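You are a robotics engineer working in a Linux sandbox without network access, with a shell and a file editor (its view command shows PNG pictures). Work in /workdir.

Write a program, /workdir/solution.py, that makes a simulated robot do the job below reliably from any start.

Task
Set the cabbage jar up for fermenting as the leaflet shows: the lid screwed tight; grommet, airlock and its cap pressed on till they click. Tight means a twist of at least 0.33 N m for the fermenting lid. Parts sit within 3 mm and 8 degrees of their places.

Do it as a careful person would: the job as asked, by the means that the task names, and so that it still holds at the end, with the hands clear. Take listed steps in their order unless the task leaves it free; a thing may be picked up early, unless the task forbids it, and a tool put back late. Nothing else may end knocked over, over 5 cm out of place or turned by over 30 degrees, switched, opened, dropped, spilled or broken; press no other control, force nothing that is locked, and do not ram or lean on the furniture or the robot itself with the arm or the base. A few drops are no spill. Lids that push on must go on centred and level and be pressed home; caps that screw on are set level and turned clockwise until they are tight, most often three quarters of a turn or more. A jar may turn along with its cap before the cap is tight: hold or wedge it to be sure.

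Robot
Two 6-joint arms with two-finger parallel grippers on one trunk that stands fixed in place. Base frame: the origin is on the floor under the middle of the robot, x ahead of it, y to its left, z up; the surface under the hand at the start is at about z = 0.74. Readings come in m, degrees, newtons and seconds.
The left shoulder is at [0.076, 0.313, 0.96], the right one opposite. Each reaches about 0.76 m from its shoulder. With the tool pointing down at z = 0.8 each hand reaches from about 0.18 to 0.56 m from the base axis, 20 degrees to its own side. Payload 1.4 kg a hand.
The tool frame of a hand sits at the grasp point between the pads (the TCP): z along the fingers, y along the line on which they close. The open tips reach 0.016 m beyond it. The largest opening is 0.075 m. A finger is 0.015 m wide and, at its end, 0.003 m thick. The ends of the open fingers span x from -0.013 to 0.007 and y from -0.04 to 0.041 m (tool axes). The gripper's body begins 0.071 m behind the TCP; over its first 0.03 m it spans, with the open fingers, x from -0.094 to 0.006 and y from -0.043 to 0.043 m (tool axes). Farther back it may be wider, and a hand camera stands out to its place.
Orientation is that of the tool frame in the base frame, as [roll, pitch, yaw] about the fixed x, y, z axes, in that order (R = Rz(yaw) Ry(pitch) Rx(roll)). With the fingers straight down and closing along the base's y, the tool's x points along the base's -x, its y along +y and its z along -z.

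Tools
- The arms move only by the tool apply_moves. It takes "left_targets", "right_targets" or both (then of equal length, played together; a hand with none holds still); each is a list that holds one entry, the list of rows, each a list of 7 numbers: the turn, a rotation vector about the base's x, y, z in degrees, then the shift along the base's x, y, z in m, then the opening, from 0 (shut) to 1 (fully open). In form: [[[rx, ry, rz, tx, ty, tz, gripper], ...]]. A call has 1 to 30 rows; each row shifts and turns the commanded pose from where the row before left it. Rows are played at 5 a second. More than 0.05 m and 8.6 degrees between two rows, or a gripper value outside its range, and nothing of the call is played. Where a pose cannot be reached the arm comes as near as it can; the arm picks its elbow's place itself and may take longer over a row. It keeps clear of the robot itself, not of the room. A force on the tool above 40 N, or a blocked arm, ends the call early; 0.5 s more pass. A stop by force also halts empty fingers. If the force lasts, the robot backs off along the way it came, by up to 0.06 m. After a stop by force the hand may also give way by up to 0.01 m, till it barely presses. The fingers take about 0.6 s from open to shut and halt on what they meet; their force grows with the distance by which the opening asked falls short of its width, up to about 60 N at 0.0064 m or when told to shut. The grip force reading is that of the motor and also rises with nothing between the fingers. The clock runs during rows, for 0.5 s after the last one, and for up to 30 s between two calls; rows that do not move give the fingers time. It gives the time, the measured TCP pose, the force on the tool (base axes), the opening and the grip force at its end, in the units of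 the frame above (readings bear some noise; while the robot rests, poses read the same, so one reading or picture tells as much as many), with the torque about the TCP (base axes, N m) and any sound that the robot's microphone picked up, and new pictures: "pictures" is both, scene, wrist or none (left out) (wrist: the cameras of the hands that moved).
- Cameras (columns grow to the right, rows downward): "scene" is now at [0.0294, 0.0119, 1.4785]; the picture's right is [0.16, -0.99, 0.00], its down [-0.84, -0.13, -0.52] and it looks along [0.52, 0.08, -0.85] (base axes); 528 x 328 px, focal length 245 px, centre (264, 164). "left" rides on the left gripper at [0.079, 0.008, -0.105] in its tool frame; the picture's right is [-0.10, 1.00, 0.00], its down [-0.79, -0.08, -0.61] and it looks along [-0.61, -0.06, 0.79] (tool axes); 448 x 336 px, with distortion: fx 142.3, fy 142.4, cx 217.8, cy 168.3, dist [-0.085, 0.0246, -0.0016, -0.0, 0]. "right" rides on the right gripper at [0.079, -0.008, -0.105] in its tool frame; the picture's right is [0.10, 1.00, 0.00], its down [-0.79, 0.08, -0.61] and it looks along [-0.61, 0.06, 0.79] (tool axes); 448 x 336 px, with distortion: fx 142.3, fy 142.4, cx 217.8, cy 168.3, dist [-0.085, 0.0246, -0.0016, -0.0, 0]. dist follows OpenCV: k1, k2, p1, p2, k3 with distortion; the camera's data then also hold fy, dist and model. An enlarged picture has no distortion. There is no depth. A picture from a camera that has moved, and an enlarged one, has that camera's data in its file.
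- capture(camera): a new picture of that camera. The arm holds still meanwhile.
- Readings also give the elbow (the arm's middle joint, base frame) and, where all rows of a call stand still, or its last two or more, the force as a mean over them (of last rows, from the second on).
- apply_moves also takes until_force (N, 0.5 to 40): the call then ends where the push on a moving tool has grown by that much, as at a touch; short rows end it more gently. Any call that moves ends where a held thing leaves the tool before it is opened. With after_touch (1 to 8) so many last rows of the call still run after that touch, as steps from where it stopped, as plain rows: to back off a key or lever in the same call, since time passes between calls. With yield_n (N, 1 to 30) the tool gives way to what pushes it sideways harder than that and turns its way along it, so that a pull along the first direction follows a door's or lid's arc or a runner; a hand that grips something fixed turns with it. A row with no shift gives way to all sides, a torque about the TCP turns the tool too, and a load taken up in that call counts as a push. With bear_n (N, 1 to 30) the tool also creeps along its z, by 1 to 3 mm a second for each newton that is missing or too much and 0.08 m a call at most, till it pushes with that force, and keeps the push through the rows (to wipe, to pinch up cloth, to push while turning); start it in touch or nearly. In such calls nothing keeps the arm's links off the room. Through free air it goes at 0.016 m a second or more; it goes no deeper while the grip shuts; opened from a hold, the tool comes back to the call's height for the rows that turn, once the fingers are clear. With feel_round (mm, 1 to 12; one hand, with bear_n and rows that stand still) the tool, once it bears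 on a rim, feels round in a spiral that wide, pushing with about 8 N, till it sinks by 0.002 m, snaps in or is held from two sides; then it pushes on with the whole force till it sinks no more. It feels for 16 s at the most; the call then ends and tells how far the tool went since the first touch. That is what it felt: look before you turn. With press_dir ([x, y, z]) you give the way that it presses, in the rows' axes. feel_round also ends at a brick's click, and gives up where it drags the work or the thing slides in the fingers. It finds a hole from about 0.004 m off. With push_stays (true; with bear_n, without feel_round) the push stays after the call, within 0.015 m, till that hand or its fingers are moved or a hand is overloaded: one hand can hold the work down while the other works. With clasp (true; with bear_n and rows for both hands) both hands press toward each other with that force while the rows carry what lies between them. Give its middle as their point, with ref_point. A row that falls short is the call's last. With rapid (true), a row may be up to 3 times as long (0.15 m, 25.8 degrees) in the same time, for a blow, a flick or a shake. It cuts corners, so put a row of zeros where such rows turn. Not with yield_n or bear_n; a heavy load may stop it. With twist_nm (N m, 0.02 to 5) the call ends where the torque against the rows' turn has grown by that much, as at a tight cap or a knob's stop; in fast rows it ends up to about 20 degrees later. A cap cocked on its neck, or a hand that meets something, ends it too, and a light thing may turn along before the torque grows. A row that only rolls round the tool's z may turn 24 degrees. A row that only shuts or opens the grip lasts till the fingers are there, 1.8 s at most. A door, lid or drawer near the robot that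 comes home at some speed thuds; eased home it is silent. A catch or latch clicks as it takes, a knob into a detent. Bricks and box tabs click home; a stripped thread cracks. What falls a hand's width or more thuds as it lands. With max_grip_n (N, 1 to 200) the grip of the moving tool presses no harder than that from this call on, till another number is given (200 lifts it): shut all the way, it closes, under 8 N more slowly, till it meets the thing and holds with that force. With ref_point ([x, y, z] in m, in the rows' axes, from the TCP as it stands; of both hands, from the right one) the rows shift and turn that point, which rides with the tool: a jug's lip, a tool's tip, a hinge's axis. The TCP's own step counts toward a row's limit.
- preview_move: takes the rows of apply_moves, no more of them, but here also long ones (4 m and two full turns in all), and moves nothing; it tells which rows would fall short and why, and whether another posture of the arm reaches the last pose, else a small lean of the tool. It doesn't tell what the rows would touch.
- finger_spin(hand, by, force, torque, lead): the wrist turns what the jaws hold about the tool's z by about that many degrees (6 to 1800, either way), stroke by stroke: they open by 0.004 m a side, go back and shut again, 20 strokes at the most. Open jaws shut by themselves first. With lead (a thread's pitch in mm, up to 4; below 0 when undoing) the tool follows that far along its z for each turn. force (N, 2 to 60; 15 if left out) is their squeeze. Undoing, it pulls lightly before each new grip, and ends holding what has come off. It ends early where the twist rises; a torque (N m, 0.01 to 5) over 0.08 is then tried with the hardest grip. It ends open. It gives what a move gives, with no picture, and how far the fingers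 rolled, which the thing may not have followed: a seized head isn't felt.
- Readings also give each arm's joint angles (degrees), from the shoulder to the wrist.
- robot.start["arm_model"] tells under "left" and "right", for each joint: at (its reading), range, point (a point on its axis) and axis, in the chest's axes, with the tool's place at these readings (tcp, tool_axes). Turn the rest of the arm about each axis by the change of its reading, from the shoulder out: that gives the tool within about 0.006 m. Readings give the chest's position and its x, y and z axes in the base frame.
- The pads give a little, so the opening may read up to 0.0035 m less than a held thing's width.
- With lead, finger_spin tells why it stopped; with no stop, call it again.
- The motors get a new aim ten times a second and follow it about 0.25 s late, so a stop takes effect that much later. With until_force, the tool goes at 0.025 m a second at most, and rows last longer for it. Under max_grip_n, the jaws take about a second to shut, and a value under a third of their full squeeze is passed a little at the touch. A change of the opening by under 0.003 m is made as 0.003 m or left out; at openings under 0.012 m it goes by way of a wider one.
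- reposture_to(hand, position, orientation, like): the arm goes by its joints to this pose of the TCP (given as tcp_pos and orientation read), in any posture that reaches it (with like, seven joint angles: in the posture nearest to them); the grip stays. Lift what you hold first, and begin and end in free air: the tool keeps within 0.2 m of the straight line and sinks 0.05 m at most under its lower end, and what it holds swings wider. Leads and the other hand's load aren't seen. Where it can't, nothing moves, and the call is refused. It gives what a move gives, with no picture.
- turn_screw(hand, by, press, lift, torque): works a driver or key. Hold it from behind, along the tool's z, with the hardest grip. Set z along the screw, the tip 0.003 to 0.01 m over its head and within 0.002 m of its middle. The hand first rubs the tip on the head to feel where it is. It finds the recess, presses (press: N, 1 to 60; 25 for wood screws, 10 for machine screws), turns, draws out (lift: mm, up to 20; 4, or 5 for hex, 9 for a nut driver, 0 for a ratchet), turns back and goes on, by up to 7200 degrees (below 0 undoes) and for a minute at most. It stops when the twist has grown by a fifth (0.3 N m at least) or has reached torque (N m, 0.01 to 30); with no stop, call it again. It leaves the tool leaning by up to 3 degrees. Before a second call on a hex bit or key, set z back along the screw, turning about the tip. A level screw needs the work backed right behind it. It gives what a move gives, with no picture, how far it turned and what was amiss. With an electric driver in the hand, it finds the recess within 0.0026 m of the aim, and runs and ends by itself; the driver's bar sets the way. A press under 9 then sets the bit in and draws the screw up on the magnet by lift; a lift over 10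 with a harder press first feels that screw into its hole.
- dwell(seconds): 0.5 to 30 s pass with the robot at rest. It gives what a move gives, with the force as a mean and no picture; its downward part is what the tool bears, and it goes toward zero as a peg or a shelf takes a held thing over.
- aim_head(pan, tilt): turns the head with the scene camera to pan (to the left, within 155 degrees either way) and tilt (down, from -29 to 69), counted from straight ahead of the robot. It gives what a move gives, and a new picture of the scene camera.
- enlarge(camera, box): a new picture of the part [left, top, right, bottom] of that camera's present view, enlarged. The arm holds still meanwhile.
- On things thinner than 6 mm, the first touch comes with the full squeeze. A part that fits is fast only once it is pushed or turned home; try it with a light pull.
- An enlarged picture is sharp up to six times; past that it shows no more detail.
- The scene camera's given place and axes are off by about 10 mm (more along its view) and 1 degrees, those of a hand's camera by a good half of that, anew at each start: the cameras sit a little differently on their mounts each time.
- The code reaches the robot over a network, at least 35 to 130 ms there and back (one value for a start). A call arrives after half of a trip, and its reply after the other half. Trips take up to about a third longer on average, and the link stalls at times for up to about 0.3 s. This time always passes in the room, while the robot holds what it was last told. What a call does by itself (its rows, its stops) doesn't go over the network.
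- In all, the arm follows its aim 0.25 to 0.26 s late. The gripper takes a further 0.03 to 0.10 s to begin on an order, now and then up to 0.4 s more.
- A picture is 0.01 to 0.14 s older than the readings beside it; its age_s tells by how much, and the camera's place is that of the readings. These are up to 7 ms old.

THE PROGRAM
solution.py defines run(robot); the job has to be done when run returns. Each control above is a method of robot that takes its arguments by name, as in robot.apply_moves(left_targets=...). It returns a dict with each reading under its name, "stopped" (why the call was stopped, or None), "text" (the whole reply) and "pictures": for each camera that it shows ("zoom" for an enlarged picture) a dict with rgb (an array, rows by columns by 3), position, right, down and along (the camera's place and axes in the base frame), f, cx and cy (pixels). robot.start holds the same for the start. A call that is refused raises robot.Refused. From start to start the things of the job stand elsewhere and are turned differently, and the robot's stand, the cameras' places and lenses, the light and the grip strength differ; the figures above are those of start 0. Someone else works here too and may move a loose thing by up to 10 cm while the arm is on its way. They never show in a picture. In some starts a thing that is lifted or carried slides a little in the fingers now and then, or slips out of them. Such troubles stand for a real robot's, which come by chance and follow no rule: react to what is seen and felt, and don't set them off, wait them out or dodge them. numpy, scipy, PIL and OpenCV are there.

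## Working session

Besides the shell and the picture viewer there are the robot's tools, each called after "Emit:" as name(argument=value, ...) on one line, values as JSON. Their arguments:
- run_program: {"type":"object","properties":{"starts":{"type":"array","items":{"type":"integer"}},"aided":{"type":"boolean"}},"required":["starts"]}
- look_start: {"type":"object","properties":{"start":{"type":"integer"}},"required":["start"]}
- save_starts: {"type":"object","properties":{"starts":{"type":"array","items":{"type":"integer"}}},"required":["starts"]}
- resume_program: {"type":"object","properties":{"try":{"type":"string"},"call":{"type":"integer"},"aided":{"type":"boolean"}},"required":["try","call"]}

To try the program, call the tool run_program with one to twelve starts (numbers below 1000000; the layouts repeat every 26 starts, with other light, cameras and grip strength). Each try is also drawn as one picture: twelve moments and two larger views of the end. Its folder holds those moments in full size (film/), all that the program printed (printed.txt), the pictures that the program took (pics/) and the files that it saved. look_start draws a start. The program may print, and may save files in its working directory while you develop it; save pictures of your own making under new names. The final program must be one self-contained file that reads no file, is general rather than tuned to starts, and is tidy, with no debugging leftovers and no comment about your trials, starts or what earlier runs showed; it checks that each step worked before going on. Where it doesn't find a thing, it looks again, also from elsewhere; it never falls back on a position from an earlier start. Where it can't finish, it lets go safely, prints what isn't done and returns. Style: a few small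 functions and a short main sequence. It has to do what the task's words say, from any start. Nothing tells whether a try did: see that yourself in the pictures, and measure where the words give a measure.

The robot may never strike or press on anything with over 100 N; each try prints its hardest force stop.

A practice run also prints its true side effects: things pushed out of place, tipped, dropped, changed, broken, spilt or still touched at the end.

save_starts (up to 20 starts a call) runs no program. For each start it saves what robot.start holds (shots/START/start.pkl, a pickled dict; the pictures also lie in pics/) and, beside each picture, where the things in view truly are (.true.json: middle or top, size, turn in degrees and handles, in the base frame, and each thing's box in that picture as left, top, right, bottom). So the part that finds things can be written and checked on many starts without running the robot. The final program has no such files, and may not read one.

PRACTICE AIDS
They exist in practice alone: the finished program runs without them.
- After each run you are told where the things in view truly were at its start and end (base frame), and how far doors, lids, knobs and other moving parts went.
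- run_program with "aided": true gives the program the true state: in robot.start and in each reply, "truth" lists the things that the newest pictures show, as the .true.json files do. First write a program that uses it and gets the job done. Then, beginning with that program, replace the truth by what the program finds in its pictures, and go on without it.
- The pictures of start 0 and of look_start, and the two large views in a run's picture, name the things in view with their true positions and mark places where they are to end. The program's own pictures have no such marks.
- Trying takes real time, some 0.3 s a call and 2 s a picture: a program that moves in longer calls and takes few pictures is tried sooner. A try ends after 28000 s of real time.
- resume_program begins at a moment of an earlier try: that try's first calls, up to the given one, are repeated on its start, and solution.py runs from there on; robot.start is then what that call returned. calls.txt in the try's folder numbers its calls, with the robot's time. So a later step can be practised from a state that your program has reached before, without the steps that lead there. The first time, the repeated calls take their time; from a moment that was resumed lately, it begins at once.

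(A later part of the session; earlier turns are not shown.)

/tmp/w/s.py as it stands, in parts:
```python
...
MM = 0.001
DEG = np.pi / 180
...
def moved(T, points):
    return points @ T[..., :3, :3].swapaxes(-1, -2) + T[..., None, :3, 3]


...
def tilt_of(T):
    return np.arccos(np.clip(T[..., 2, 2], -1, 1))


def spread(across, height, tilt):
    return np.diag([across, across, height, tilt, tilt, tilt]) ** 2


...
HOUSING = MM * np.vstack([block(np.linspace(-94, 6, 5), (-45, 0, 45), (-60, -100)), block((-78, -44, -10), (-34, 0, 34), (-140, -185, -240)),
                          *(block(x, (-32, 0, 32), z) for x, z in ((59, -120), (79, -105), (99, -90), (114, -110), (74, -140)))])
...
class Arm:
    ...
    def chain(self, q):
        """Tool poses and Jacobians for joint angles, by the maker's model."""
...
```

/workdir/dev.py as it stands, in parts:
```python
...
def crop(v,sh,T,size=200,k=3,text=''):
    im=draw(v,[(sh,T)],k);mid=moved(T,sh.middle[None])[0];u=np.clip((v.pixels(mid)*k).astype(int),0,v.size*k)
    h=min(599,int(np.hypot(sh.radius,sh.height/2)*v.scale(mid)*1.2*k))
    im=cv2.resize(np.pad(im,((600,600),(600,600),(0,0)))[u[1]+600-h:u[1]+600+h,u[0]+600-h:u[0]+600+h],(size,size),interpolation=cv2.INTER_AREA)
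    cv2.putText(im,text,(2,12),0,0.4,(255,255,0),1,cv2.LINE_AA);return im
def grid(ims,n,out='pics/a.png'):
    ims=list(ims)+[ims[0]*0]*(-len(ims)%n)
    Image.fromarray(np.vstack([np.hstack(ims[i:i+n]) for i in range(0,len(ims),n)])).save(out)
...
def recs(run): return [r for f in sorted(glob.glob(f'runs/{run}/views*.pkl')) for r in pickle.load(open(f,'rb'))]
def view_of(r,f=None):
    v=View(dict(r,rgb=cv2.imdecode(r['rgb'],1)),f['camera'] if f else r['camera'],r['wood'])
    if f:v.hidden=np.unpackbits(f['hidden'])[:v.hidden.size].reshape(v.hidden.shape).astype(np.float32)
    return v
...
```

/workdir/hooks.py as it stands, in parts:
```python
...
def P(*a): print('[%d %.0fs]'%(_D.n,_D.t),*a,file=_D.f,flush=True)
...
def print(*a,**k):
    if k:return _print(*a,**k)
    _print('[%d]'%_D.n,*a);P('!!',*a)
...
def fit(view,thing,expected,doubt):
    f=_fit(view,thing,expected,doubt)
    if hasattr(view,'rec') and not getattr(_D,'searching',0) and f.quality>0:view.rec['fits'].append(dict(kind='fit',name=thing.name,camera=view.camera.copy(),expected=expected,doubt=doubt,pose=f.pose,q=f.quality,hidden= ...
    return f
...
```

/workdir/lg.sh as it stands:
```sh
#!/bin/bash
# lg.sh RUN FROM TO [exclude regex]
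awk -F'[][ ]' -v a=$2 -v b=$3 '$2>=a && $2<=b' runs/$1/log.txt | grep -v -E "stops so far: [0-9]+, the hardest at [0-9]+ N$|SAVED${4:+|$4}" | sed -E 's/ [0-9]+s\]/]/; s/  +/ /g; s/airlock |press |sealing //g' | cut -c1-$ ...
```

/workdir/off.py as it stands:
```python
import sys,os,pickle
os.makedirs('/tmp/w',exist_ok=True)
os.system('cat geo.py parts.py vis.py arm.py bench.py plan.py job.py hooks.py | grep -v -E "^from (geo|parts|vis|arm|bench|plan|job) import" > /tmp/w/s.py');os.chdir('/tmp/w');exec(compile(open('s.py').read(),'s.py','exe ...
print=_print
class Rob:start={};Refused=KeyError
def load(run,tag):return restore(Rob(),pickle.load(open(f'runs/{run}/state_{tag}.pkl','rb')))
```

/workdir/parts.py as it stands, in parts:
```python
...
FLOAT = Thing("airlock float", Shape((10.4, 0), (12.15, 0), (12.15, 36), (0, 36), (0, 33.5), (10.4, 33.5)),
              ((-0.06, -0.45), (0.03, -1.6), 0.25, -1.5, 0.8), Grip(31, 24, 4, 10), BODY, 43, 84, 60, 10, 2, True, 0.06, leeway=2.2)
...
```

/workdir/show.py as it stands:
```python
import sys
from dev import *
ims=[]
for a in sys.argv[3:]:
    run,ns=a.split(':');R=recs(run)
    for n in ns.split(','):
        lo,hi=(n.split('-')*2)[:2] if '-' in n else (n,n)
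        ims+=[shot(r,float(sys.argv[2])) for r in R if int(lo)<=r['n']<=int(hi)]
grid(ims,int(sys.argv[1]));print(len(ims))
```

Emit:
run_program(starts=[4,34,40,9,10,11,13,15,0,1], aided=true)

```text
start 4: the program ran to its end; ended at 1419 s after 758 calls; force stops 0; side effects: none; picture: runs/035_start4/film.png
truly, at the start (base frame, m): cabbage jar middle [0.444, 0.06, 0.811], turned 99.0 degrees; press disc middle [0.447, 0.175, 0.768], turned -90.0 degrees; stoneware weight middle [0.582, 0.149, 0.764], turned 77.0 degrees; sealing ring middle [0.447, 0.26, 0.76], turned -90.0 degrees; airlock float middle [0.416, -0.142, 0.766], turned -16.0 degrees; fermenting lid middle [0.533, 0.276, 0.766], turned 173.0 degrees; rubber grommet middle [0.439, -0.057, 0.759], turned 170.0 degrees; airlock body middle [0.477, -0.105, 0.766], turned -66.0 degrees; airlock cap middle [0.491, -0.206, 0.753], turned 2.0 degrees; green hose plug middle [0.438, -0.451, 0.756], turned -15.0 degrees; red hose plug middle [0.438, -0.491, 0.756], turned 5.0 degrees; black hose plug middle [0.438, 0.533, 0.756], turned -37.0 degrees; green hose plug middle [0.438, -0.413, 0.756], turned 10.0 degrees; red hose plug middle [0.438, -0.529, 0.756], turned -19.0 degrees; black hose plug middle [0.438, 0.571, 0.756], turned 36.0 degrees; yellow hose plug middle [0.438, 0.609, 0.756], turned -13.0 degrees
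truly, at the end (base frame, m): cabbage jar middle [0.262, -0.013, 0.811], turned 68.0 degrees; press disc middle [0.263, -0.012, 0.86], turned -132.0 degrees; stoneware weight middle [0.263, -0.011, 0.86], turned 44.0 degrees; airlock float middle [0.263, -0.012, 0.959], turned 15.0 degrees; fermenting lid middle [0.262, -0.013, 0.886], turned 19.0 degrees; rubber grommet middle [0.262, -0.013, 0.905], turned 92.0 degrees; airlock body middle [0.262, -0.013, 0.94], turned -131.0 degrees; airlock cap middle [0.262, -0.013, 0.978], turned 111.0 degrees; green hose plug middle [0.438, -0.413, 0.756], turned 10.0 degrees; green hose plug middle [0.438, -0.451, 0.756], turned -15.0 degrees; red hose plug middle [0.438, -0.491, 0.756], turned 5.0 degrees; red hose plug middle [0.438, -0.529, 0.756], turned -19.0 degrees; black hose plug middle [0.438, 0.533, 0.756], turned -37.0 degrees; long hose board middle [0.552, -0.51, 0.744], turned -90.0 degrees; green hose middle [0.576, -0.431, 0.752]; black hose middle [0.542, 0.552, 0.753]
[272] lid: the lid does not go in
[420] grommet: stopped in row 8 (right hand): the held thing left the tool; the commanded pose is now the measured one
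[469] grommet: the grommet goes in askew
[758] real 1725 s, 207 views, settle 2.0

start 34: the program ran to its end; ended at 1613 s after 854 calls; force stops 0; side effects: none; picture: runs/035_start34/film.png
truly, at the start (base frame, m): cabbage jar middle [0.482, 0.045, 0.811], turned -90.0 degrees; press disc middle [0.437, 0.177, 0.768], turned 110.0 degrees; stoneware weight middle [0.577, 0.14, 0.764], turned 63.0 degrees; sealing ring middle [0.447, 0.26, 0.76], turned -90.0 degrees; airlock float middle [0.491, -0.159, 0.766], turned -180.0 degrees; fermenting lid middle [0.559, 0.32, 0.764], turned 139.0 degrees; rubber grommet middle [0.524, -0.07, 0.76], turned -70.0 degrees; airlock body middle [0.589, -0.087, 0.766], turned -90.0 degrees; airlock cap middle [0.431, -0.167, 0.756], turned 154.0 degrees; black hose plug middle [0.438, 0.533, 0.756], turned -37.0 degrees; black hose plug middle [0.438, 0.571, 0.756], turned 36.0 degrees; yellow hose plug middle [0.438, 0.609, 0.756], turned -13.0 degrees; airlock board middle [0.502, -0.12, 0.753], turned -90.0 degrees; yellow hose plug middle [0.438, 0.647, 0.756], turned 13.0 degrees; black hose middle [0.542, 0.552, 0.753]; green hose plug middle [0.438, -0.413, 0.756], turned 10.0 degrees
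truly, at the end (base frame, m): cabbage jar middle [0.263, -0.016, 0.811], turned -136.0 degrees; press disc middle [0.266, -0.016, 0.86], turned 53.0 degrees; stoneware weight middle [0.265, -0.017, 0.86], turned -1.0 degrees; airlock float middle [0.264, -0.016, 0.959], turned -107.0 degrees; fermenting lid middle [0.263, -0.016, 0.886], turned 56.0 degrees; rubber grommet middle [0.263, -0.016, 0.905], turned 70.0 degrees; airlock body middle [0.263, -0.016, 0.94], turned -120.0 degrees; airlock cap middle [0.263, -0.016, 0.978], turned 138.0 degrees; green hose plug middle [0.438, -0.413, 0.756], turned 10.0 degrees; green hose plug middle [0.438, -0.451, 0.756], turned -15.0 degrees; red hose plug middle [0.438, -0.491, 0.756], turned 5.0 degrees; red hose plug middle [0.438, -0.529, 0.756], turned -19.0 degrees; long hose board middle [0.552, -0.51, 0.744], turned -90.0 degrees; black hose middle [0.542, 0.552, 0.753]; jar weight board middle [0.502, 0.22, 0.748], turned -90.0 degrees; green hose middle [0.576, -0.431, 0.752]
[404] grommet: the fingers missed the grommet
[498] airlock body: the arm does not get where it is sent
[539] airlock body: the jar is not where it was
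[630] airlock float: the airlock float is not where it was
[647] airlock float: the airlock float is not where it was
[663] airlock float: the airlock float is not where it was
[682] airlock float: the airlock float is not where it was
[699] airlock float: the airlock float is not where it was
[717] airlock float: the airlock float is not where it was
[788] airlock cap: stopped in row 8 (right hand): the held thing left the tool; the commanded pose is now the measured one
[854] real 2000 s, 256 views, settle 1.7

start 40: the program ran to its end; ended at 1423 s after 756 calls; force stops 0; side effects: none; picture: runs/035_start40/film.png
truly, at the start (base frame, m): cabbage jar middle [0.47, 0.037, 0.811], turned -90.0 degrees; press disc middle [0.447, 0.175, 0.768], turned -90.0 degrees; stoneware weight middle [0.523, 0.171, 0.764], turned 24.0 degrees; sealing ring middle [0.447, 0.26, 0.76], turned -90.0 degrees; airlock float middle [0.493, -0.223, 0.752], turned -175.0 degrees; fermenting lid middle [0.564, 0.288, 0.766], turned 46.0 degrees; rubber grommet middle [0.486, -0.093, 0.759], turned -111.0 degrees; airlock body middle [0.514, -0.157, 0.766], turned 173.0 degrees; airlock cap middle [0.381, -0.118, 0.753], turned -123.0 degrees; black hose plug middle [0.438, 0.533, 0.756], turned -37.0 degrees; black hose plug middle [0.438, 0.571, 0.756], turned 36.0 degrees; airlock board middle [0.502, -0.12, 0.753], turned -90.0 degrees; yellow hose plug middle [0.438, 0.609, 0.756], turned -13.0 degrees; yellow hose plug middle [0.438, 0.647, 0.756], turned 13.0 degrees; black hose middle [0.542, 0.552, 0.753]; green hose plug middle [0.438, -0.413, 0.756], turned 10.0 degrees
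truly, at the end (base frame, m): cabbage jar middle [0.274, -0.006, 0.811], turned -119.0 degrees; press disc middle [0.275, -0.008, 0.86], turned -110.0 degrees; stoneware weight middle [0.275, -0.008, 0.86], turned -19.0 degrees; airlock float middle [0.275, -0.006, 0.959], turned 50.0 degrees; fermenting lid middle [0.274, -0.006, 0.886], turned 10.0 degrees; rubber grommet middle [0.274, -0.006, 0.905], turned -86.0 degrees; airlock body middle [0.274, -0.006, 0.94], turned -123.0 degrees; airlock cap middle [0.274, -0.006, 0.978], turned -78.0 degrees; green hose plug middle [0.438, -0.413, 0.756], turned 10.0 degrees; green hose plug middle [0.438, -0.451, 0.756], turned -15.0 degrees; red hose plug middle [0.438, -0.491, 0.756], turned 5.0 degrees; black hose plug middle [0.438, 0.533, 0.756], turned -37.0 degrees; red hose plug middle [0.438, -0.529, 0.756], turned -19.0 degrees; jar weight board middle [0.502, 0.22, 0.748], turned -90.0 degrees; black hose middle [0.542, 0.552, 0.753]; long hose board middle [0.552, -0.51, 0.744], turned -90.0 degrees
[613] airlock float: the arm does not get where it is sent
[629] airlock float: the arm does not get where it is sent
[633] airlock float: the arm does not get where it is sent
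[756] real 1811 s, 203 views, settle 2.2

start 9: the program ran to its end; ended at 1221 s after 721 calls; force stops 0; side effects: none; picture: runs/035_start9/film.png
truly, at the start (base frame, m): cabbage jar middle [0.481, 0.11, 0.811], turned 105.0 degrees; press disc middle [0.462, 0.234, 0.768], turned 5.0 degrees; stoneware weight middle [0.557, 0.225, 0.764], turned -90.0 degrees; sealing ring middle [0.447, 0.31, 0.76], turned -90.0 degrees; airlock float middle [0.407, -0.004, 0.766], turned -32.0 degrees; fermenting lid middle [0.552, 0.31, 0.766], turned -90.0 degrees; rubber grommet middle [0.48, -0.063, 0.759], turned 88.0 degrees; airlock body middle [0.576, -0.072, 0.766], turned 56.0 degrees; airlock cap middle [0.576, -0.028, 0.756], turned -117.0 degrees; black hose plug middle [0.438, 0.583, 0.756], turned -37.0 degrees; black hose plug middle [0.438, 0.621, 0.756], turned 36.0 degrees; airlock board middle [0.502, -0.07, 0.753], turned -90.0 degrees; yellow hose plug middle [0.438, 0.659, 0.756], turned -13.0 degrees; yellow hose plug middle [0.438, 0.697, 0.756], turned 13.0 degrees; green hose plug middle [0.438, -0.363, 0.756], turned 10.0 degrees; black hose middle [0.542, 0.602, 0.753]
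truly, at the end (base frame, m): cabbage jar middle [0.26, -0.012, 0.811], turned 73.0 degrees; airlock float middle [0.261, -0.01, 0.959], turned -47.0 degrees; fermenting lid middle [0.26, -0.012, 0.886], turned 173.0 degrees; rubber grommet middle [0.26, -0.012, 0.905], turned 91.0 degrees; airlock body middle [0.26, -0.012, 0.94], turned 73.0 degrees; airlock cap middle [0.26, -0.012, 0.978], turned -90.0 degrees; red hose plug middle [0.438, -0.441, 0.756], turned 5.0 degrees; green hose plug middle [0.438, -0.401, 0.756], turned -15.0 degrees; red hose plug middle [0.438, -0.479, 0.756], turned -19.0 degrees; green hose plug middle [0.438, -0.363, 0.756], turned 10.0 degrees; jar weight board middle [0.502, 0.27, 0.748], turned -90.0 degrees; long hose board middle [0.552, -0.46, 0.744], turned -90.0 degrees; red hose middle [0.576, -0.461, 0.752]; green hose middle [0.576, -0.381, 0.752]; black hose middle [0.542, 0.602, 0.753]; short hose board middle [0.552, 0.64, 0.744], turned -90.0 degrees
[260] lid: stopped in row 10 (left hand): the held thing left the tool; the commanded pose is now the measured one
[465] airlock body: the arm does not get where it is sent
[470] airlock body: the arm does not get where it is sent
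[721] real 1548 s, 190 views, settle 1.7

start 10: the program ran to its end; ended at 1323 s after 732 calls; force stops 0; side effects: none; picture: runs/035_start10/film.png
truly, at the start (base frame, m): cabbage jar middle [0.466, 0.164, 0.811], turned -172.0 degrees; press disc middle [0.38, 0.281, 0.765], turned 83.0 degrees; stoneware weight middle [0.573, 0.296, 0.764], turned -37.0 degrees; sealing ring middle [0.447, 0.36, 0.76], turned -90.0 degrees; airlock float middle [0.445, -0.049, 0.766], turned -165.0 degrees; fermenting lid middle [0.557, 0.423, 0.763], turned 96.0 degrees; rubber grommet middle [0.426, 0.046, 0.759], turned -136.0 degrees; airlock body middle [0.534, -0.083, 0.766], turned 25.0 degrees; airlock cap middle [0.572, 0.061, 0.755], turned -95.0 degrees; airlock board middle [0.502, -0.02, 0.753], turned -90.0 degrees; black hose plug middle [0.438, 0.633, 0.756], turned -37.0 degrees; black hose plug middle [0.438, 0.671, 0.756], turned 36.0 degrees; yellow hose plug middle [0.438, 0.709, 0.756], turned -13.0 degrees; green hose plug middle [0.438, -0.313, 0.756], turned 10.0 degrees; yellow hose plug middle [0.438, 0.747, 0.756], turned 13.0 degrees; jar weight board middle [0.502, 0.32, 0.748], turned -90.0 degrees
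truly, at the end (base frame, m): cabbage jar middle [0.249, -0.025, 0.811], turned 170.0 degrees; press disc middle [0.249, -0.026, 0.86], turned -1.0 degrees; stoneware weight middle [0.249, -0.025, 0.86], turned -127.0 degrees; airlock float middle [0.25, -0.025, 0.959], turned -160.0 degrees; fermenting lid middle [0.249, -0.025, 0.886], turned -3.0 degrees; rubber grommet middle [0.249, -0.025, 0.905], turned -36.0 degrees; airlock body middle [0.249, -0.025, 0.94], turned -114.0 degrees; airlock cap middle [0.249, -0.025, 0.978], turned -92.0 degrees; red hose plug middle [0.438, -0.429, 0.756], turned -19.0 degrees; red hose plug middle [0.438, -0.391, 0.756], turned 5.0 degrees; green hose plug middle [0.438, -0.351, 0.756], turned -15.0 degrees; green hose plug middle [0.438, -0.313, 0.756], turned 10.0 degrees; jar weight board middle [0.502, 0.32, 0.748], turned -90.0 degrees; long hose board middle [0.552, -0.41, 0.744], turned -90.0 degrees; red hose middle [0.576, -0.411, 0.752]; green hose middle [0.576, -0.331, 0.752]
[38] jar: stopped in row 8 (left hand): the held thing left the tool; the commanded pose is now the measured one
[446] grommet: stopped in row 8 (left hand): the held thing left the tool; the commanded pose is now the measured one
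[732] real 1690 s, 193 views, settle 1.9

start 11: the program ran to its end; ended at 1629 s after 895 calls; force stops 0; side effects: none; picture: runs/035_start11/film.png
truly, at the start (base frame, m): cabbage jar middle [0.519, -0.015, 0.811], turned -48.0 degrees; press disc middle [0.447, 0.125, 0.768], turned -90.0 degrees; stoneware weight middle [0.56, 0.107, 0.764], turned -78.0 degrees; sealing ring middle [0.447, 0.21, 0.76], turned -90.0 degrees; airlock float middle [0.6, -0.149, 0.766], turned 85.0 degrees; fermenting lid middle [0.562, 0.233, 0.766], turned 172.0 degrees; rubber grommet middle [0.462, -0.111, 0.759], turned 91.0 degrees; airlock body middle [0.527, -0.161, 0.766], turned -39.0 degrees; airlock cap middle [0.442, -0.224, 0.756], turned 56.0 degrees; black hose plug middle [0.438, 0.483, 0.756], turned -37.0 degrees; black hose plug middle [0.438, 0.521, 0.756], turned 36.0 degrees; yellow hose plug middle [0.438, 0.559, 0.756], turned -13.0 degrees; yellow hose plug middle [0.438, 0.597, 0.756], turned 13.0 degrees; airlock board middle [0.504, -0.172, 0.753], turned -91.0 degrees; black hose middle [0.542, 0.502, 0.753]; short hose board middle [0.552, 0.54, 0.744], turned -90.0 degrees
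truly, at the end (base frame, m): cabbage jar middle [0.257, -0.032, 0.811], turned -55.0 degrees; press disc middle [0.257, -0.032, 0.86], turned -163.0 degrees; stoneware weight middle [0.257, -0.032, 0.86], turned -158.0 degrees; sealing ring middle [0.257, -0.032, 0.881], turned -170.0 degrees; airlock float middle [0.258, -0.034, 0.959], turned -167.0 degrees; fermenting lid middle [0.257, -0.032, 0.886], turned 33.0 degrees; rubber grommet middle [0.257, -0.032, 0.905], turned 140.0 degrees; airlock body middle [0.257, -0.032, 0.94], turned -119.0 degrees; airlock cap middle [0.257, -0.032, 0.978], turned 91.0 degrees; green hose plug middle [0.438, -0.463, 0.756], turned 10.0 degrees; green hose plug middle [0.438, -0.501, 0.756], turned -15.0 degrees; black hose plug middle [0.438, 0.483, 0.756], turned -37.0 degrees; black hose middle [0.542, 0.502, 0.753]; green hose middle [0.576, -0.481, 0.752]; long hose board middle [0.552, -0.56, 0.744], turned -90.0 degrees; short hose board middle [0.552, 0.54, 0.744], turned -90.0 degrees
[671] airlock float: the fingers missed the airlock float
[688] airlock float: the airlock float is not where it was
[706] airlock float: the airlock float is not where it was
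[725] airlock float: the airlock float is not where it was
[895] real 1981 s, 230 views, settle 2.1

start 13: the program ran to its end; ended at 1217 s after 651 calls; force stops 0; side effects: none; picture: runs/035_start13/film.png
truly, at the start (base frame, m): cabbage jar middle [0.521, 0.05, 0.811], turned -83.0 degrees; press disc middle [0.421, 0.174, 0.768], turned -107.0 degrees; stoneware weight middle [0.57, 0.156, 0.764], turned 45.0 degrees; sealing ring middle [0.447, 0.26, 0.76], turned -90.0 degrees; airlock float middle [0.605, -0.151, 0.766], turned 168.0 degrees; fermenting lid middle [0.552, 0.26, 0.766], turned -90.0 degrees; rubber grommet middle [0.425, -0.055, 0.759], turned -47.0 degrees; airlock body middle [0.522, -0.152, 0.766], turned 154.0 degrees; airlock cap middle [0.392, -0.188, 0.753], turned 10.0 degrees; black hose plug middle [0.438, 0.533, 0.756], turned -37.0 degrees; black hose plug middle [0.438, 0.571, 0.756], turned 36.0 degrees; airlock board middle [0.502, -0.12, 0.753], turned -90.0 degrees; yellow hose plug middle [0.438, 0.609, 0.756], turned -13.0 degrees; yellow hose plug middle [0.438, 0.647, 0.756], turned 13.0 degrees; green hose plug middle [0.438, -0.413, 0.756], turned 10.0 degrees; black hose middle [0.542, 0.552, 0.753]
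truly, at the end (base frame, m): cabbage jar middle [0.262, -0.02, 0.811], turned -114.0 degrees; press disc middle [0.262, -0.021, 0.86], turned -151.0 degrees; stoneware weight middle [0.261, -0.021, 0.86], turned -8.0 degrees; airlock float middle [0.26, -0.021, 0.959], turned 138.0 degrees; fermenting lid middle [0.262, -0.02, 0.886], turned 166.0 degrees; rubber grommet middle [0.262, -0.02, 0.905], turned -71.0 degrees; airlock body middle [0.262, -0.02, 0.94], turned -107.0 degrees; airlock cap middle [0.262, -0.02, 0.978], turned 48.0 degrees; green hose plug middle [0.438, -0.413, 0.756], turned 10.0 degrees; green hose plug middle [0.438, -0.451, 0.756], turned -15.0 degrees; red hose plug middle [0.438, -0.491, 0.756], turned 5.0 degrees; red hose plug middle [0.438, -0.529, 0.756], turned -19.0 degrees; jar weight board middle [0.502, 0.22, 0.748], turned -90.0 degrees; black hose middle [0.542, 0.552, 0.753]; long hose board middle [0.552, -0.51, 0.744], turned -90.0 degrees; green hose middle [0.576, -0.431, 0.752]
[651] real 1613 s, 172 views, settle 1.7

start 15: the program ran to its end; ended at 1155 s after 654 calls; force stops 0; side effects: none; picture: runs/035_start15/film.png
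truly, at the start (base frame, m): cabbage jar middle [0.452, 0.156, 0.811], turned -2.0 degrees; press disc middle [0.384, 0.272, 0.765], turned -14.0 degrees; stoneware weight middle [0.557, 0.275, 0.764], turned -90.0 degrees; sealing ring middle [0.447, 0.36, 0.76], turned -90.0 degrees; airlock float middle [0.381, 0.06, 0.758], turned -134.0 degrees; fermenting lid middle [0.551, 0.413, 0.765], turned -16.0 degrees; rubber grommet middle [0.416, -0.088, 0.759], turned 150.0 degrees; airlock body middle [0.588, -0.079, 0.766], turned 102.0 degrees; airlock cap middle [0.592, 0.028, 0.756], turned 128.0 degrees; airlock board middle [0.502, -0.02, 0.753], turned -90.0 degrees; black hose plug middle [0.438, 0.633, 0.756], turned -37.0 degrees; green hose plug middle [0.438, -0.313, 0.756], turned 10.0 degrees; black hose plug middle [0.438, 0.671, 0.756], turned 36.0 degrees; yellow hose plug middle [0.438, 0.709, 0.756], turned -13.0 degrees; green hose plug middle [0.438, -0.351, 0.756], turned -15.0 degrees; yellow hose plug middle [0.438, 0.747, 0.756], turned 13.0 degrees
truly, at the end (base frame, m): cabbage jar middle [0.258, -0.014, 0.811], turned -46.0 degrees; airlock float middle [0.259, -0.013, 0.959], turned -151.0 degrees; fermenting lid middle [0.258, -0.014, 0.886], turned -95.0 degrees; rubber grommet middle [0.258, -0.014, 0.905], turned 167.0 degrees; airlock body middle [0.258, -0.014, 0.94], turned 15.0 degrees; airlock cap middle [0.258, -0.014, 0.978], turned 95.0 degrees; red hose plug middle [0.438, -0.429, 0.756], turned -17.0 degrees; red hose plug middle [0.438, -0.391, 0.756], turned 2.0 degrees; green hose plug middle [0.438, -0.351, 0.756], turned -12.0 degrees; green hose plug middle [0.438, -0.313, 0.756], turned 17.0 degrees;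 jar weight board middle [0.502, 0.32, 0.748], turned -90.0 degrees; long hose board middle [0.552, -0.41, 0.744], turned -90.0 degrees; red hose middle [0.576, -0.411, 0.752]; green hose middle [0.576, -0.331, 0.752]; black hose middle [0.542, 0.652, 0.753]; short hose board middle [0.552, 0.69, 0.744], turned -90.0 degrees
[654] real 1499 s, 165 views, settle 1.8

start 0: the program ran to its end; ended at 1016 s after 600 calls; force stops 0; side effects: none; picture: runs/035_start0/film.png
truly, at the start (base frame, m): cabbage jar middle [0.425, 0.108, 0.811], turned 18.0 degrees; press disc middle [0.42, 0.219, 0.768], turned 166.0 degrees; stoneware weight middle [0.543, 0.213, 0.764], turned -166.0 degrees; sealing ring middle [0.447, 0.31, 0.76], turned -90.0 degrees; airlock float middle [0.504, 0.02, 0.758], turned 168.0 degrees; fermenting lid middle [0.552, 0.31, 0.766], turned -90.0 degrees; rubber grommet middle [0.56, -0.066, 0.759], turned -40.0 degrees; airlock body middle [0.401, -0.137, 0.765], turned -102.0 degrees; airlock cap middle [0.445, -0.037, 0.756], turned 62.0 degrees; red hose plug middle [0.438, -0.441, 0.756], turned 5.0 degrees; green hose plug middle [0.438, -0.401, 0.756], turned -15.0 degrees; red hose plug middle [0.438, -0.479, 0.756], turned -19.0 degrees; green hose plug middle [0.438, -0.363, 0.756], turned 10.0 degrees; black hose plug middle [0.438, 0.583, 0.756], turned -37.0 degrees; black hose plug middle [0.438, 0.621, 0.756], turned 36.0 degrees; long hose board middle [0.552, -0.46, 0.744], turned -90.0 degrees
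truly, at the end (base frame, m): cabbage jar middle [0.252, -0.022, 0.811], turned -30.0 degrees; airlock float middle [0.252, -0.019, 0.959], turned 128.0 degrees; fermenting lid middle [0.252, -0.022, 0.886], turned -82.0 degrees; rubber grommet middle [0.252, -0.022, 0.905], turned -28.0 degrees; airlock body middle [0.252, -0.022, 0.94], turned -86.0 degrees; airlock cap middle [0.252, -0.022, 0.978], turned 87.0 degrees; green hose plug middle [0.438, -0.401, 0.756], turned -15.0 degrees; red hose plug middle [0.438, -0.441, 0.756], turned 5.0 degrees; green hose plug middle [0.438, -0.363, 0.756], turned 10.0 degrees; red hose plug middle [0.438, -0.479, 0.756], turned -19.0 degrees; jar weight board middle [0.502, 0.27, 0.748], turned -90.0 degrees; long hose board middle [0.552, -0.46, 0.744], turned -90.0 degrees; green hose middle [0.576, -0.381, 0.752]; red hose middle [0.576, -0.461, 0.752]; black hose middle [0.542, 0.602, 0.753]; short hose board middle [0.552, 0.64, 0.744], turned -90.0 degrees
[233] lid: the lid goes in askew
[600] real 1288 s, 170 views, settle 1.5

start 1: the program ran to its end; ended at 1052 s after 587 calls; force stops 0; side effects: none; picture: runs/035_start1/film.png
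truly, at the start (base frame, m): cabbage jar middle [0.446, 0.048, 0.811], turned 17.0 degrees; press disc middle [0.39, 0.163, 0.767], turned -76.0 degrees; stoneware weight middle [0.556, 0.151, 0.764], turned -73.0 degrees; sealing ring middle [0.447, 0.26, 0.76], turned -90.0 degrees; airlock float middle [0.404, -0.1, 0.766], turned 53.0 degrees; fermenting lid middle [0.56, 0.309, 0.766], turned -73.0 degrees; rubber grommet middle [0.582, -0.147, 0.759], turned -54.0 degrees; airlock body middle [0.483, -0.216, 0.757], turned -91.0 degrees; airlock cap middle [0.462, -0.155, 0.756], turned -90.0 degrees; airlock board middle [0.502, -0.12, 0.753], turned -90.0 degrees; black hose plug middle [0.438, 0.533, 0.756], turned -37.0 degrees; black hose plug middle [0.438, 0.571, 0.756], turned 36.0 degrees; yellow hose plug middle [0.438, 0.609, 0.756], turned -13.0 degrees; yellow hose plug middle [0.438, 0.647, 0.756], turned 13.0 degrees; black hose middle [0.542, 0.552, 0.753]; green hose plug middle [0.438, -0.413, 0.756], turned 10.0 degrees
truly, at the end (base frame, m): cabbage jar middle [0.264, -0.003, 0.811], turned -17.0 degrees; press disc middle [0.264, -0.004, 0.86], turned -108.0 degrees; stoneware weight middle [0.263, -0.003, 0.86], turned -168.0 degrees; airlock float middle [0.264, -0.003, 0.959], turned 78.0 degrees; fermenting lid middle [0.264, -0.003, 0.886], turned -142.0 degrees; rubber grommet middle [0.264, -0.003, 0.905], turned -9.0 degrees; airlock body middle [0.264, -0.003, 0.94], turned -71.0 degrees; airlock cap middle [0.264, -0.003, 0.978], turned -59.0 degrees; green hose plug middle [0.438, -0.413, 0.756], turned 10.0 degrees; green hose plug middle [0.438, -0.451, 0.756], turned -15.0 degrees; red hose plug middle [0.438,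 -0.491, 0.756], turned 5.0 degrees; red hose plug middle [0.438, -0.529, 0.756], turned -19.0 degrees; jar weight board middle [0.502, 0.22, 0.748], turned -90.0 degrees; black hose middle [0.542, 0.552, 0.753]; long hose board middle [0.552, -0.51, 0.744], turned -90.0 degrees; green hose middle [0.576, -0.431, 0.752]
[139] weight: stopped in row 10 (left hand): the held thing left the tool; the commanded pose is now the measured one
[587] real 1329 s, 171 views, settle 1.7
```

```bash
cd /workdir && for s in 34:490:499 40:600:634 9:455:471; do IFS=: read a b c <<< $s; echo "== $a"; W=130 ./lg.sh 035_start$a $b $c "see "; done; for s in 34:496:500 40:610:615 9:463:471; do IFS=: read a b c <<< $s; awk -v a=$b -v b=$c '$1>=a&&$1<=b{printf "%s %s q0 %d %d %d %d %d %d want %d %d %d %d %d %d\n",$1,$2,$4,$5,$6,$7,$8,$9,$10,$11,$12,$13,$14,$15}' runs/035_start$a/lags.txt; done; python show.py 5 0.5 035_start34:624-630,642-647 035_start11:660-688
```

```text
== 34
[493] grasp left body gap 35.4
[495] sight body q 0.90 0.91 moved [-3.0 -0.3 0.0] 1.0 deg tilt 92.1
[498] !! body: the arm does not get where it is sent
== 40
[613] !! float: the arm does not get where it is sent
[626] route float right tilt -45 grip 31 4 q [ 39.9 18.9 151.7 2.2 137.6 81.3] spare [0.0 0.0 1.0] 9.1s
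[629] grasp right float gap 55.0
[629] !! float: the arm does not get where it is sent
[633] !! float: the arm does not get where it is sent
== 9
[459] grasp left body gap 35.0
[461] sight body q 0.91 0.91 moved [-1.6 0.7 -1.6] 1.3 deg tilt 92.0
[465] !! body: the arm does not get where it is sent
[470] !! body: the arm does not get where it is sent
499 l q0 35 6 155 -18 117 23 want 0 -12 -4 17 0 0
500 l q0 35 -7 151 -1 117 23 want -23 16 6 -23 -58 -45
463 l q0 32 65 52 16 78 9 want 3 -60 111 -47 34 20
466 l q0 33 4 164 -34 111 29 want 0 -16 -4 20 0 0
471 l q0 33 -12 160 -14 110 28 want 0 -10 -6 17 0 0
13
```

View /workdir/pics/a.png

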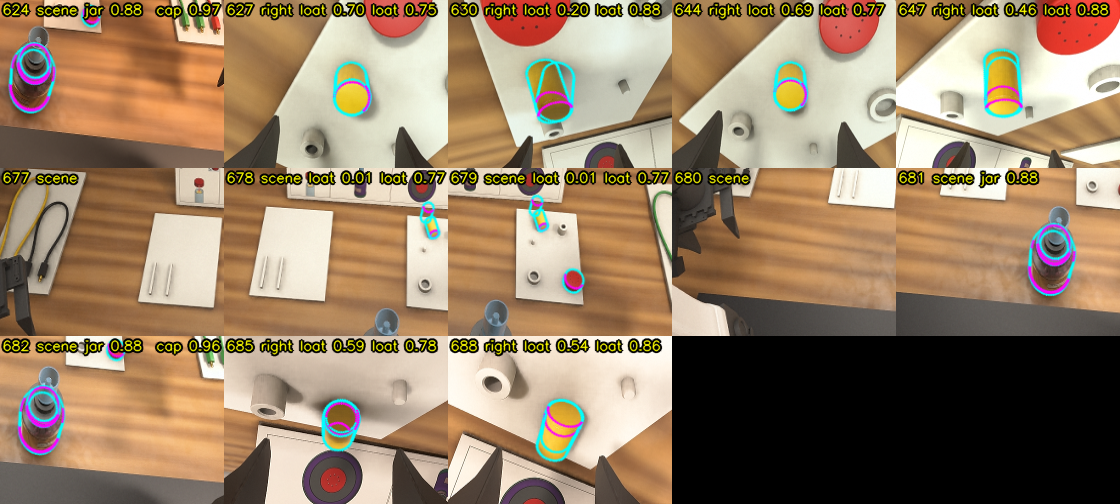

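```bash
cd /workdir && for s in 34:493:497 40:604:612 40:624:640 9:463:465; do IFS=: read a b c <<< $s; awk -v a=$b -v b=$c '$1>=a&&$1<=b{printf "%s %s q0 %d %d %d %d %d %d want %d %d %d %d %d %d lag %.1f %.1f %.1f %.1f %.1f %.1f\n",$1,$2,$4,$5,$6,$7,$8,$9,$10,$11,$12,$13,$14,$15,$22,$23,$24,$25,$26,$27}' runs/035_start$a/lags.txt; done; python - <<'EOF'
import numpy as np,glob,pickle
L=np.vstack([np.genfromtxt(f)[:,3:] for f in glob.glob('runs/03[45]*/lags.txt')])
q=L[:,:6]+L[:,12:18];lag=abs(L[:,18:24]).max(1)
print(len(L),np.percentile(lag,[50,90,99,99.9]));print(np.round(np.c_[q,lag][lag>3.2]).astype(int)[:12]);print(q.min(0).round(),q.max(0).round())
s=pickle.load(open('runs/035_start9/state_body.pkl','rb')) if 0 else None
EOF
python -c "
import pickle,glob;s=pickle.load(open(glob.glob('shots/*/start.pkl')[0],'rb'));print(s['arm_model']['left']['range'])"
```

```text
494 l q0 37 77 37 21 101 22 want 0 -3 -2 6 0 0 lag 0.1 -2.7 -1.1 1.4 0.0 0.0
625 r q0 -32 6 124 48 90 -10 want 74 -2 23 -26 40 93 lag 3.6 -2.7 3.5 -2.9 2.5 4.4
636 r q0 37 4 145 23 130 79 want -70 0 -21 25 -39 -89 lag -0.1 1.1 -1.1 1.2 -1.0 -1.2
463 l q0 32 65 52 16 78 9 want 3 -60 111 -47 34 20 lag 2.4 3.3 1.4 -2.5 1.7 1.2
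4888 [1.61    2.14    2.78    4.07226]
[[ 56  11 110  37  86  -2   4]
 [ 56  13 114  28  86  -2   4]
 [ 57  17 100  44  90  -4   4]
 [ 57  18 105  36  90  -4   3]
 [ 13  61  45  70  92  37   4]
 [ 32  48  50  55  88   4   4]
 [ 55   9 118  27  86  -2   4]
 [ 16  74  27  58  89   4   4]
 [-15  24 129  37  62  72   4]
 [-16  32 132  24  63  74   3]
 [-16  33 133  24  63  73   3]
 [ 39   5 145  24 130  80   4]]
[ -34.  -31.   25.  -35.   31. -114.] [ 63.  77. 163.  87. 130. 107.]
[[-148.0, 173.0], [-88.0, 118.0], [0.0, 0.0], [2.0, 175.0], [-88.0, 88.0], [2.0, 178.0], [-118.0, 118.0]]
```

```bash
cd /workdir && for s in 34:612:735 11:600:745; do IFS=: read a b c <<< $s; echo "== $a"; W=120 ./lg.sh 035_start$a $b $c "see scene|!!|gap 5" | head -26; done; cat > t27.py <<'EOF'
from off import *
import glob
b=load('035_start9','body');arm=b.arms[0]
L=np.vstack([np.genfromtxt(f)[:,3:] for f in glob.glob('runs/03[45]*/lags.txt')]);Q=np.radians(L[:,:6]+L[:,12:18])
def feats(q):
    T,J=arm.chain(q);P=moved(T,HOUSING)
    return np.stack([P[...,0].min(-1),norm(P[...,:2],axis=-1).min(-1),norm(P[...,:2]-arm.pivots[0,:2],axis=-1).min(-1),T[...,2,3]],-1)*1000
F=feats(Q)
for k in range(3):print(k,np.percentile(F[:,k],[0,0.2,1,3]))
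print('q2',np.percentile(Q[:,2]/DEG,[97,99,99.5,99.8]))
for q in [(35,6,155,-18,117,23),(33,4,164,-34,111,29),(37,4,145,23,130,79),(42,4,147,22,130,83)]:print(q,feats(np.radians(q)))
print(arm.pivots*1000)
EOF
python t27.py
```

```text
== 34
[613] ## float disc [3.0 0.0] foot 100 tilt 0 weight [2.0 0.0] foot 104 tilt 0 jar [0.263, -0.016, 0.811]
[627] see right float q 0.75 step 32.7 err [2.7 8.9 2.7] tilt 28.4/0
[627] route float right tilt 16 grip 31 4 q [ 12.9 32.6 119.4 -11.2 79.0 18.8] spare None 5.3s
[630] see right float q 0.88 step 20.0 err [-1.5 -1.7 0.6] tilt 1.0/0
[644] see right float q 0.77 step 18.4 err [-2.4 9.4 3.2] tilt 27.5/0
[644] route float right tilt 16 grip 31 4 q [ 10.3 34.4 115.0 -4.6 61.9 -26.5] spare None 4.7s
[647] see right float q 0.88 step 19.9 err [-7.6 -0.2 0.4] tilt 0.1/0
[660] see right float q 0.79 step 19.5 err [ -3.0 -12.3 2.9] tilt 27.9/0
[660] route float right tilt 16 grip 31 4 q [ 28.5 43.0 96.7 22.1 108.5 -39.2] spare None 0.9s
[663] see right float q 0.78 step 23.6 err [-12.1 -0.8 0.8] tilt 2.2/0
[677] see right float q 0.76 step 16.0 err [-4.2 -6.1 2.9] tilt 26.5/0
[677] route float left tilt 16 grip 31 4 q [ 49.4 63.1 59.4 14.1 91.1 -20.3] spare None 0.9s
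[682] see left float q 0.84 step 16.8 err [-3.9 4.2 0.2] tilt 1.0/0
[696] see right float q 0.84 step 19.1 err [-0.3 -6.5 3.2] tilt 29.0/0
[696] route float right tilt 16 grip 31 4 q [ 29.7 38.5 107.9 3.6 120.2 0.1] spare None 1.1s
[699] see right float q 0.86 step 23.3 err [-13.2 -1.3 0.6] tilt 1.7/0
[713] see right float q 0.84 step 14.9 err [-5.6 -3.8 3.0] tilt 27.5/0
[713] route float right tilt 16 grip 31 4 q [ 28.7 39.9 101.2 22.9 102.1 -83.4] spare None 0.9s
[717] see right float q 0.72 step 22.7 err [-17.6 2.1 0.6] tilt 2.4/0
[730] see right float q 0.73 step 2.9 err [-10.9 -0.2 0.5] tilt 0.9/0
[730] route float right tilt 16 grip 31 4 q [ 19.5 45.0 85.4 37.9 101.7 44.6] spare None 4.7s
[733] see right float q 0.84 step 4.5 err [-9.0 3.4 0.5] tilt 1.4/0
[735] see right float q 0.88 step 2.7 err [-10.9 1.7 0.5] tilt 1.3/0
== 11
[601] see right lid q 0.77 step 5.7 err [-7.1 -7.4 -0.0] tilt 0.0/0
[601] see right grommet q 0.94 step 0.6 err [-6.6 -7.8 -0.0] tilt 0.0/0
[601] sight body q 0.87 0.87 0.77 0.94 moved [ 0.1 -0.1 -0.1] 0.5 deg tilt 0.9 off [ 5.3 -0.3 53.9] TRUE rel [ 4.0 -2.0]
[603] see right lid q 0.84 step 0.6 err [-6.3 -7.3 -0.0] tilt 0.0/0
[603] see right grommet q 0.95 step 0.2 err [-6.0 -7.2 -0.0] tilt 0.0/0
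[603] sight body q 0.89 0.88 0.84 0.95 moved [ 0.1 0.1 -0.1] 0.1 deg tilt 2.9 off [ 1.8 1.0 34.8] TRUE rel [ 0.0 -2.0] f
[607] see right lid q 0.79 step 0.7 err [-5.7 -6.5 -0.0] tilt 0.0/0
[607] see right grommet q 0.93 step 0.3 err [-5.4 -6.6 -0.0] tilt 0.0/0
[607] sight body q 0.85 0.84 0.79 0.93 moved [ 0.1 -0.1 -0.2] 0.3 deg tilt 1.7 off [ 0.9 -0.3 27.0] TRUE rel [-1.0 -2.0]
[612] push 0 f [-0.7, 0.9, 1.5] t [0.03, 0.03, 0.0] z 224.8 q5 -12 gap 34.6
[613] sight body q 0.83 0.84 moved [-0.2 0.3 0.3] 0.6 deg tilt 1.0
[614] push 0 f [0.4, -0.4, 0.5] t [0.02, 0.02, -0.03] z 217.9 q5 -12 gap 34.6
[614] let go body [-0.6 1.1 6.8] TRUE rel [1.0 1.0] foot 162 tilt 2
[623] see right body q 0.78 step 1.3 err [-3.4 -5.0 -0.7] tilt 0.7/0
[623] see right lid q 0.76 step 1.5 err [-4.6 -6.2 0.0] tilt 0.0/0
[623] seated body 0.4 [-0.4 0.1 4.9] tilt 0.9 TRUE rel [-1.0 0.0] foot 160 tilt 0
[626] see right body q 0.77 step 0.4 err [-3.8 -5.8 -1.0] tilt 1.0/0
[628] see right body q 0.81 step 0.3 err [-4.0 -5.7 -0.9] tilt 1.0/0
[630] grasp right body gap 35.3
[632] push 2 f [0.9, 0.6, 9.3] t [-0.05, 0.05, 0.0] z 220.2 q5 -2 gap 35.0
[633] push 11 f [0.3, 0.4, 15.2] t [-0.05, 0.02, 0.0] z 219.2 q5 -2 gap 35.0
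[634] push 20 f [0.2, -1.1, 16.8] t [0.01, 0.02, -0.01] z 218.1 q5 -2 gap 35.0
[635] >> apply_moves heard: snap
[635] push 29 f [0.1, -0.3, 23.5] t [0.01, 0.12, 0.0] z 215.3 q5 -2 gap 35.0
[635] let go body [-2.3 -1.9 -1.0] TRUE rel [-1.0 0.0] foot 158 tilt 1
[638] ## float disc [0.0 0.0] foot 100 tilt 0 weight [0.0 0.0] foot 104 tilt 0 jar [0.257, -0.032, 0.811]
0 [ 85.4  90.2 124.2 128.6]
1 [126.6 127.5 139.9 145.3]
2 [ 88.2 101.5 105.6 109.0]
q2 [140.9 145.3 148.1 152.2]
(35, 6, 155, -18, 117, 23) [170.9 216.5 141.5 802.6]
(33, 4, 164, -34, 111, 29) [149.6 217.5 117.1 804.1]
(37, 4, 145, 23, 130, 79) [160.4 204.3 184.2 816.3]
(42, 4, 147, 22, 130, 83) [143.3 184.3 178.2 809.9]
[[  59.8  300.0  919.2]
 [  75.3  312.6  960.1]
 [  89.1  323.8 1223.5]
 [ 283.9  482.7 1243.1]
 [ 315.5  508.4 1169.7]
 [ 284.9  484.2 1133.8]]
```

```bash
cd /workdir && W=120 ./lg.sh 035_start11 640 790 "see scene|!!|gap 5|see right (lid|body)" | head -24; cat > t28.py <<'EOF'
from dev import *
ims=[]
for run,ns in (('035_start34',(627,696)),('035_start11',(685,688))):
    for r in recs(run):
        if r['n'] in ns:
            for f in r['fits'][:2]:
                v=view_of(r,f);g=fit(v,FLOAT,f['pose'],spread(1*MM,1*MM,2*DEG))
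                ims.append(crop(v,FLOAT.shape,f['pose'],260,3,'%d q%.2f e%.0f tilt %.0f/%.0f'%(r['n'],g.quality,g.evidence,tilt_of(f['pose'])/DEG,r['truth']['airlock float']['tilt'])))
grid(ims,4)
EOF
python t28.py
```

```text
[652] see right float q 0.85 step 1.6 err [ -5.1 -10.7 -0.2] tilt 1.7/0
[652] route float right tilt 16 grip 31 4 q [15.5 67.9 41.7 49.7 89.2 4.0] spare None 0.7s
[655] see right float q 0.81 step 5.9 err [-0.7 -6.7 1.0] tilt 1.2/0
[657] see right float q 0.83 step 0.6 err [-0.4 -6.3 0.9] tilt 1.3/0
[670] settle unconverged [ 0.6 0.2 -0.2] [-0.1 -0.3 0.3]
[671] MOVED float [0.6, -0.149, 0.766] [0.573, -0.156, 0.76]
[671] grasp right float gap 0.0
[685] see right float q 0.78 step 25.9 err [ -5.4 -12.0 -11.9] tilt 64.0/90
[685] route float right tilt -45 grip 31 4 q [15.7 55.2 72.4 30.0 87.8 -6.9] spare [0.0 0.0 1.0] 6.4s
[688] see right float q 0.86 step 21.5 err [ -1.2 -10.4 0.1] tilt 91.8/90
[689] MOVED float [0.573, -0.156, 0.76] [0.507, -0.159, 0.76]
[701] see right float q 0.75 step 32.1 err [ -3.9 -10.5 0.7] tilt 88.0/89
[701] route float right tilt -45 grip 31 4 q [ 18.6 32.5 126.4 -24.2 93.3 9.1] spare [0.0 0.0 1.0] 9.4s
[704] see right float q 0.75 step 11.8 err [ -8.4 -20.3 0.6] tilt 87.5/89
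[706] see right float q 0.84 step 14.6 err [ -8.7 -19.9 -7.6] tilt 66.8/89
[706] grasp right float gap 38.0
[720] see right float q 0.77 step 24.5 err [-10.2 -20.3 0.1] tilt 87.6/89
[720] route float right tilt -45 grip 31 4 q [ 18.6 32.3 127.1 -25.2 93.7 8.7] spare [0.0 0.0 1.0] 8.5s
[723] see right float q 0.79 step 4.0 err [-12.4 -23.4 0.5] tilt 87.3/89
[725] see right float q 0.87 step 13.5 err [-11.5 -24.3 -6.7] tilt 67.2/89
[725] grasp right float gap 38.0
[739] see right float q 0.81 step 23.2 err [-13.2 -21.6 1.9] tilt 87.6/89
[739] route float right tilt -45 grip 31 4 q [ 11.7 32.2 129.8 -30.4 78.5 15.7] spare [0.0 0.0 1.0] 8.3s
[742] see right float q 0.80 step 10.4 err [-11.2 -12.0 0.0] tilt 87.7/89
```

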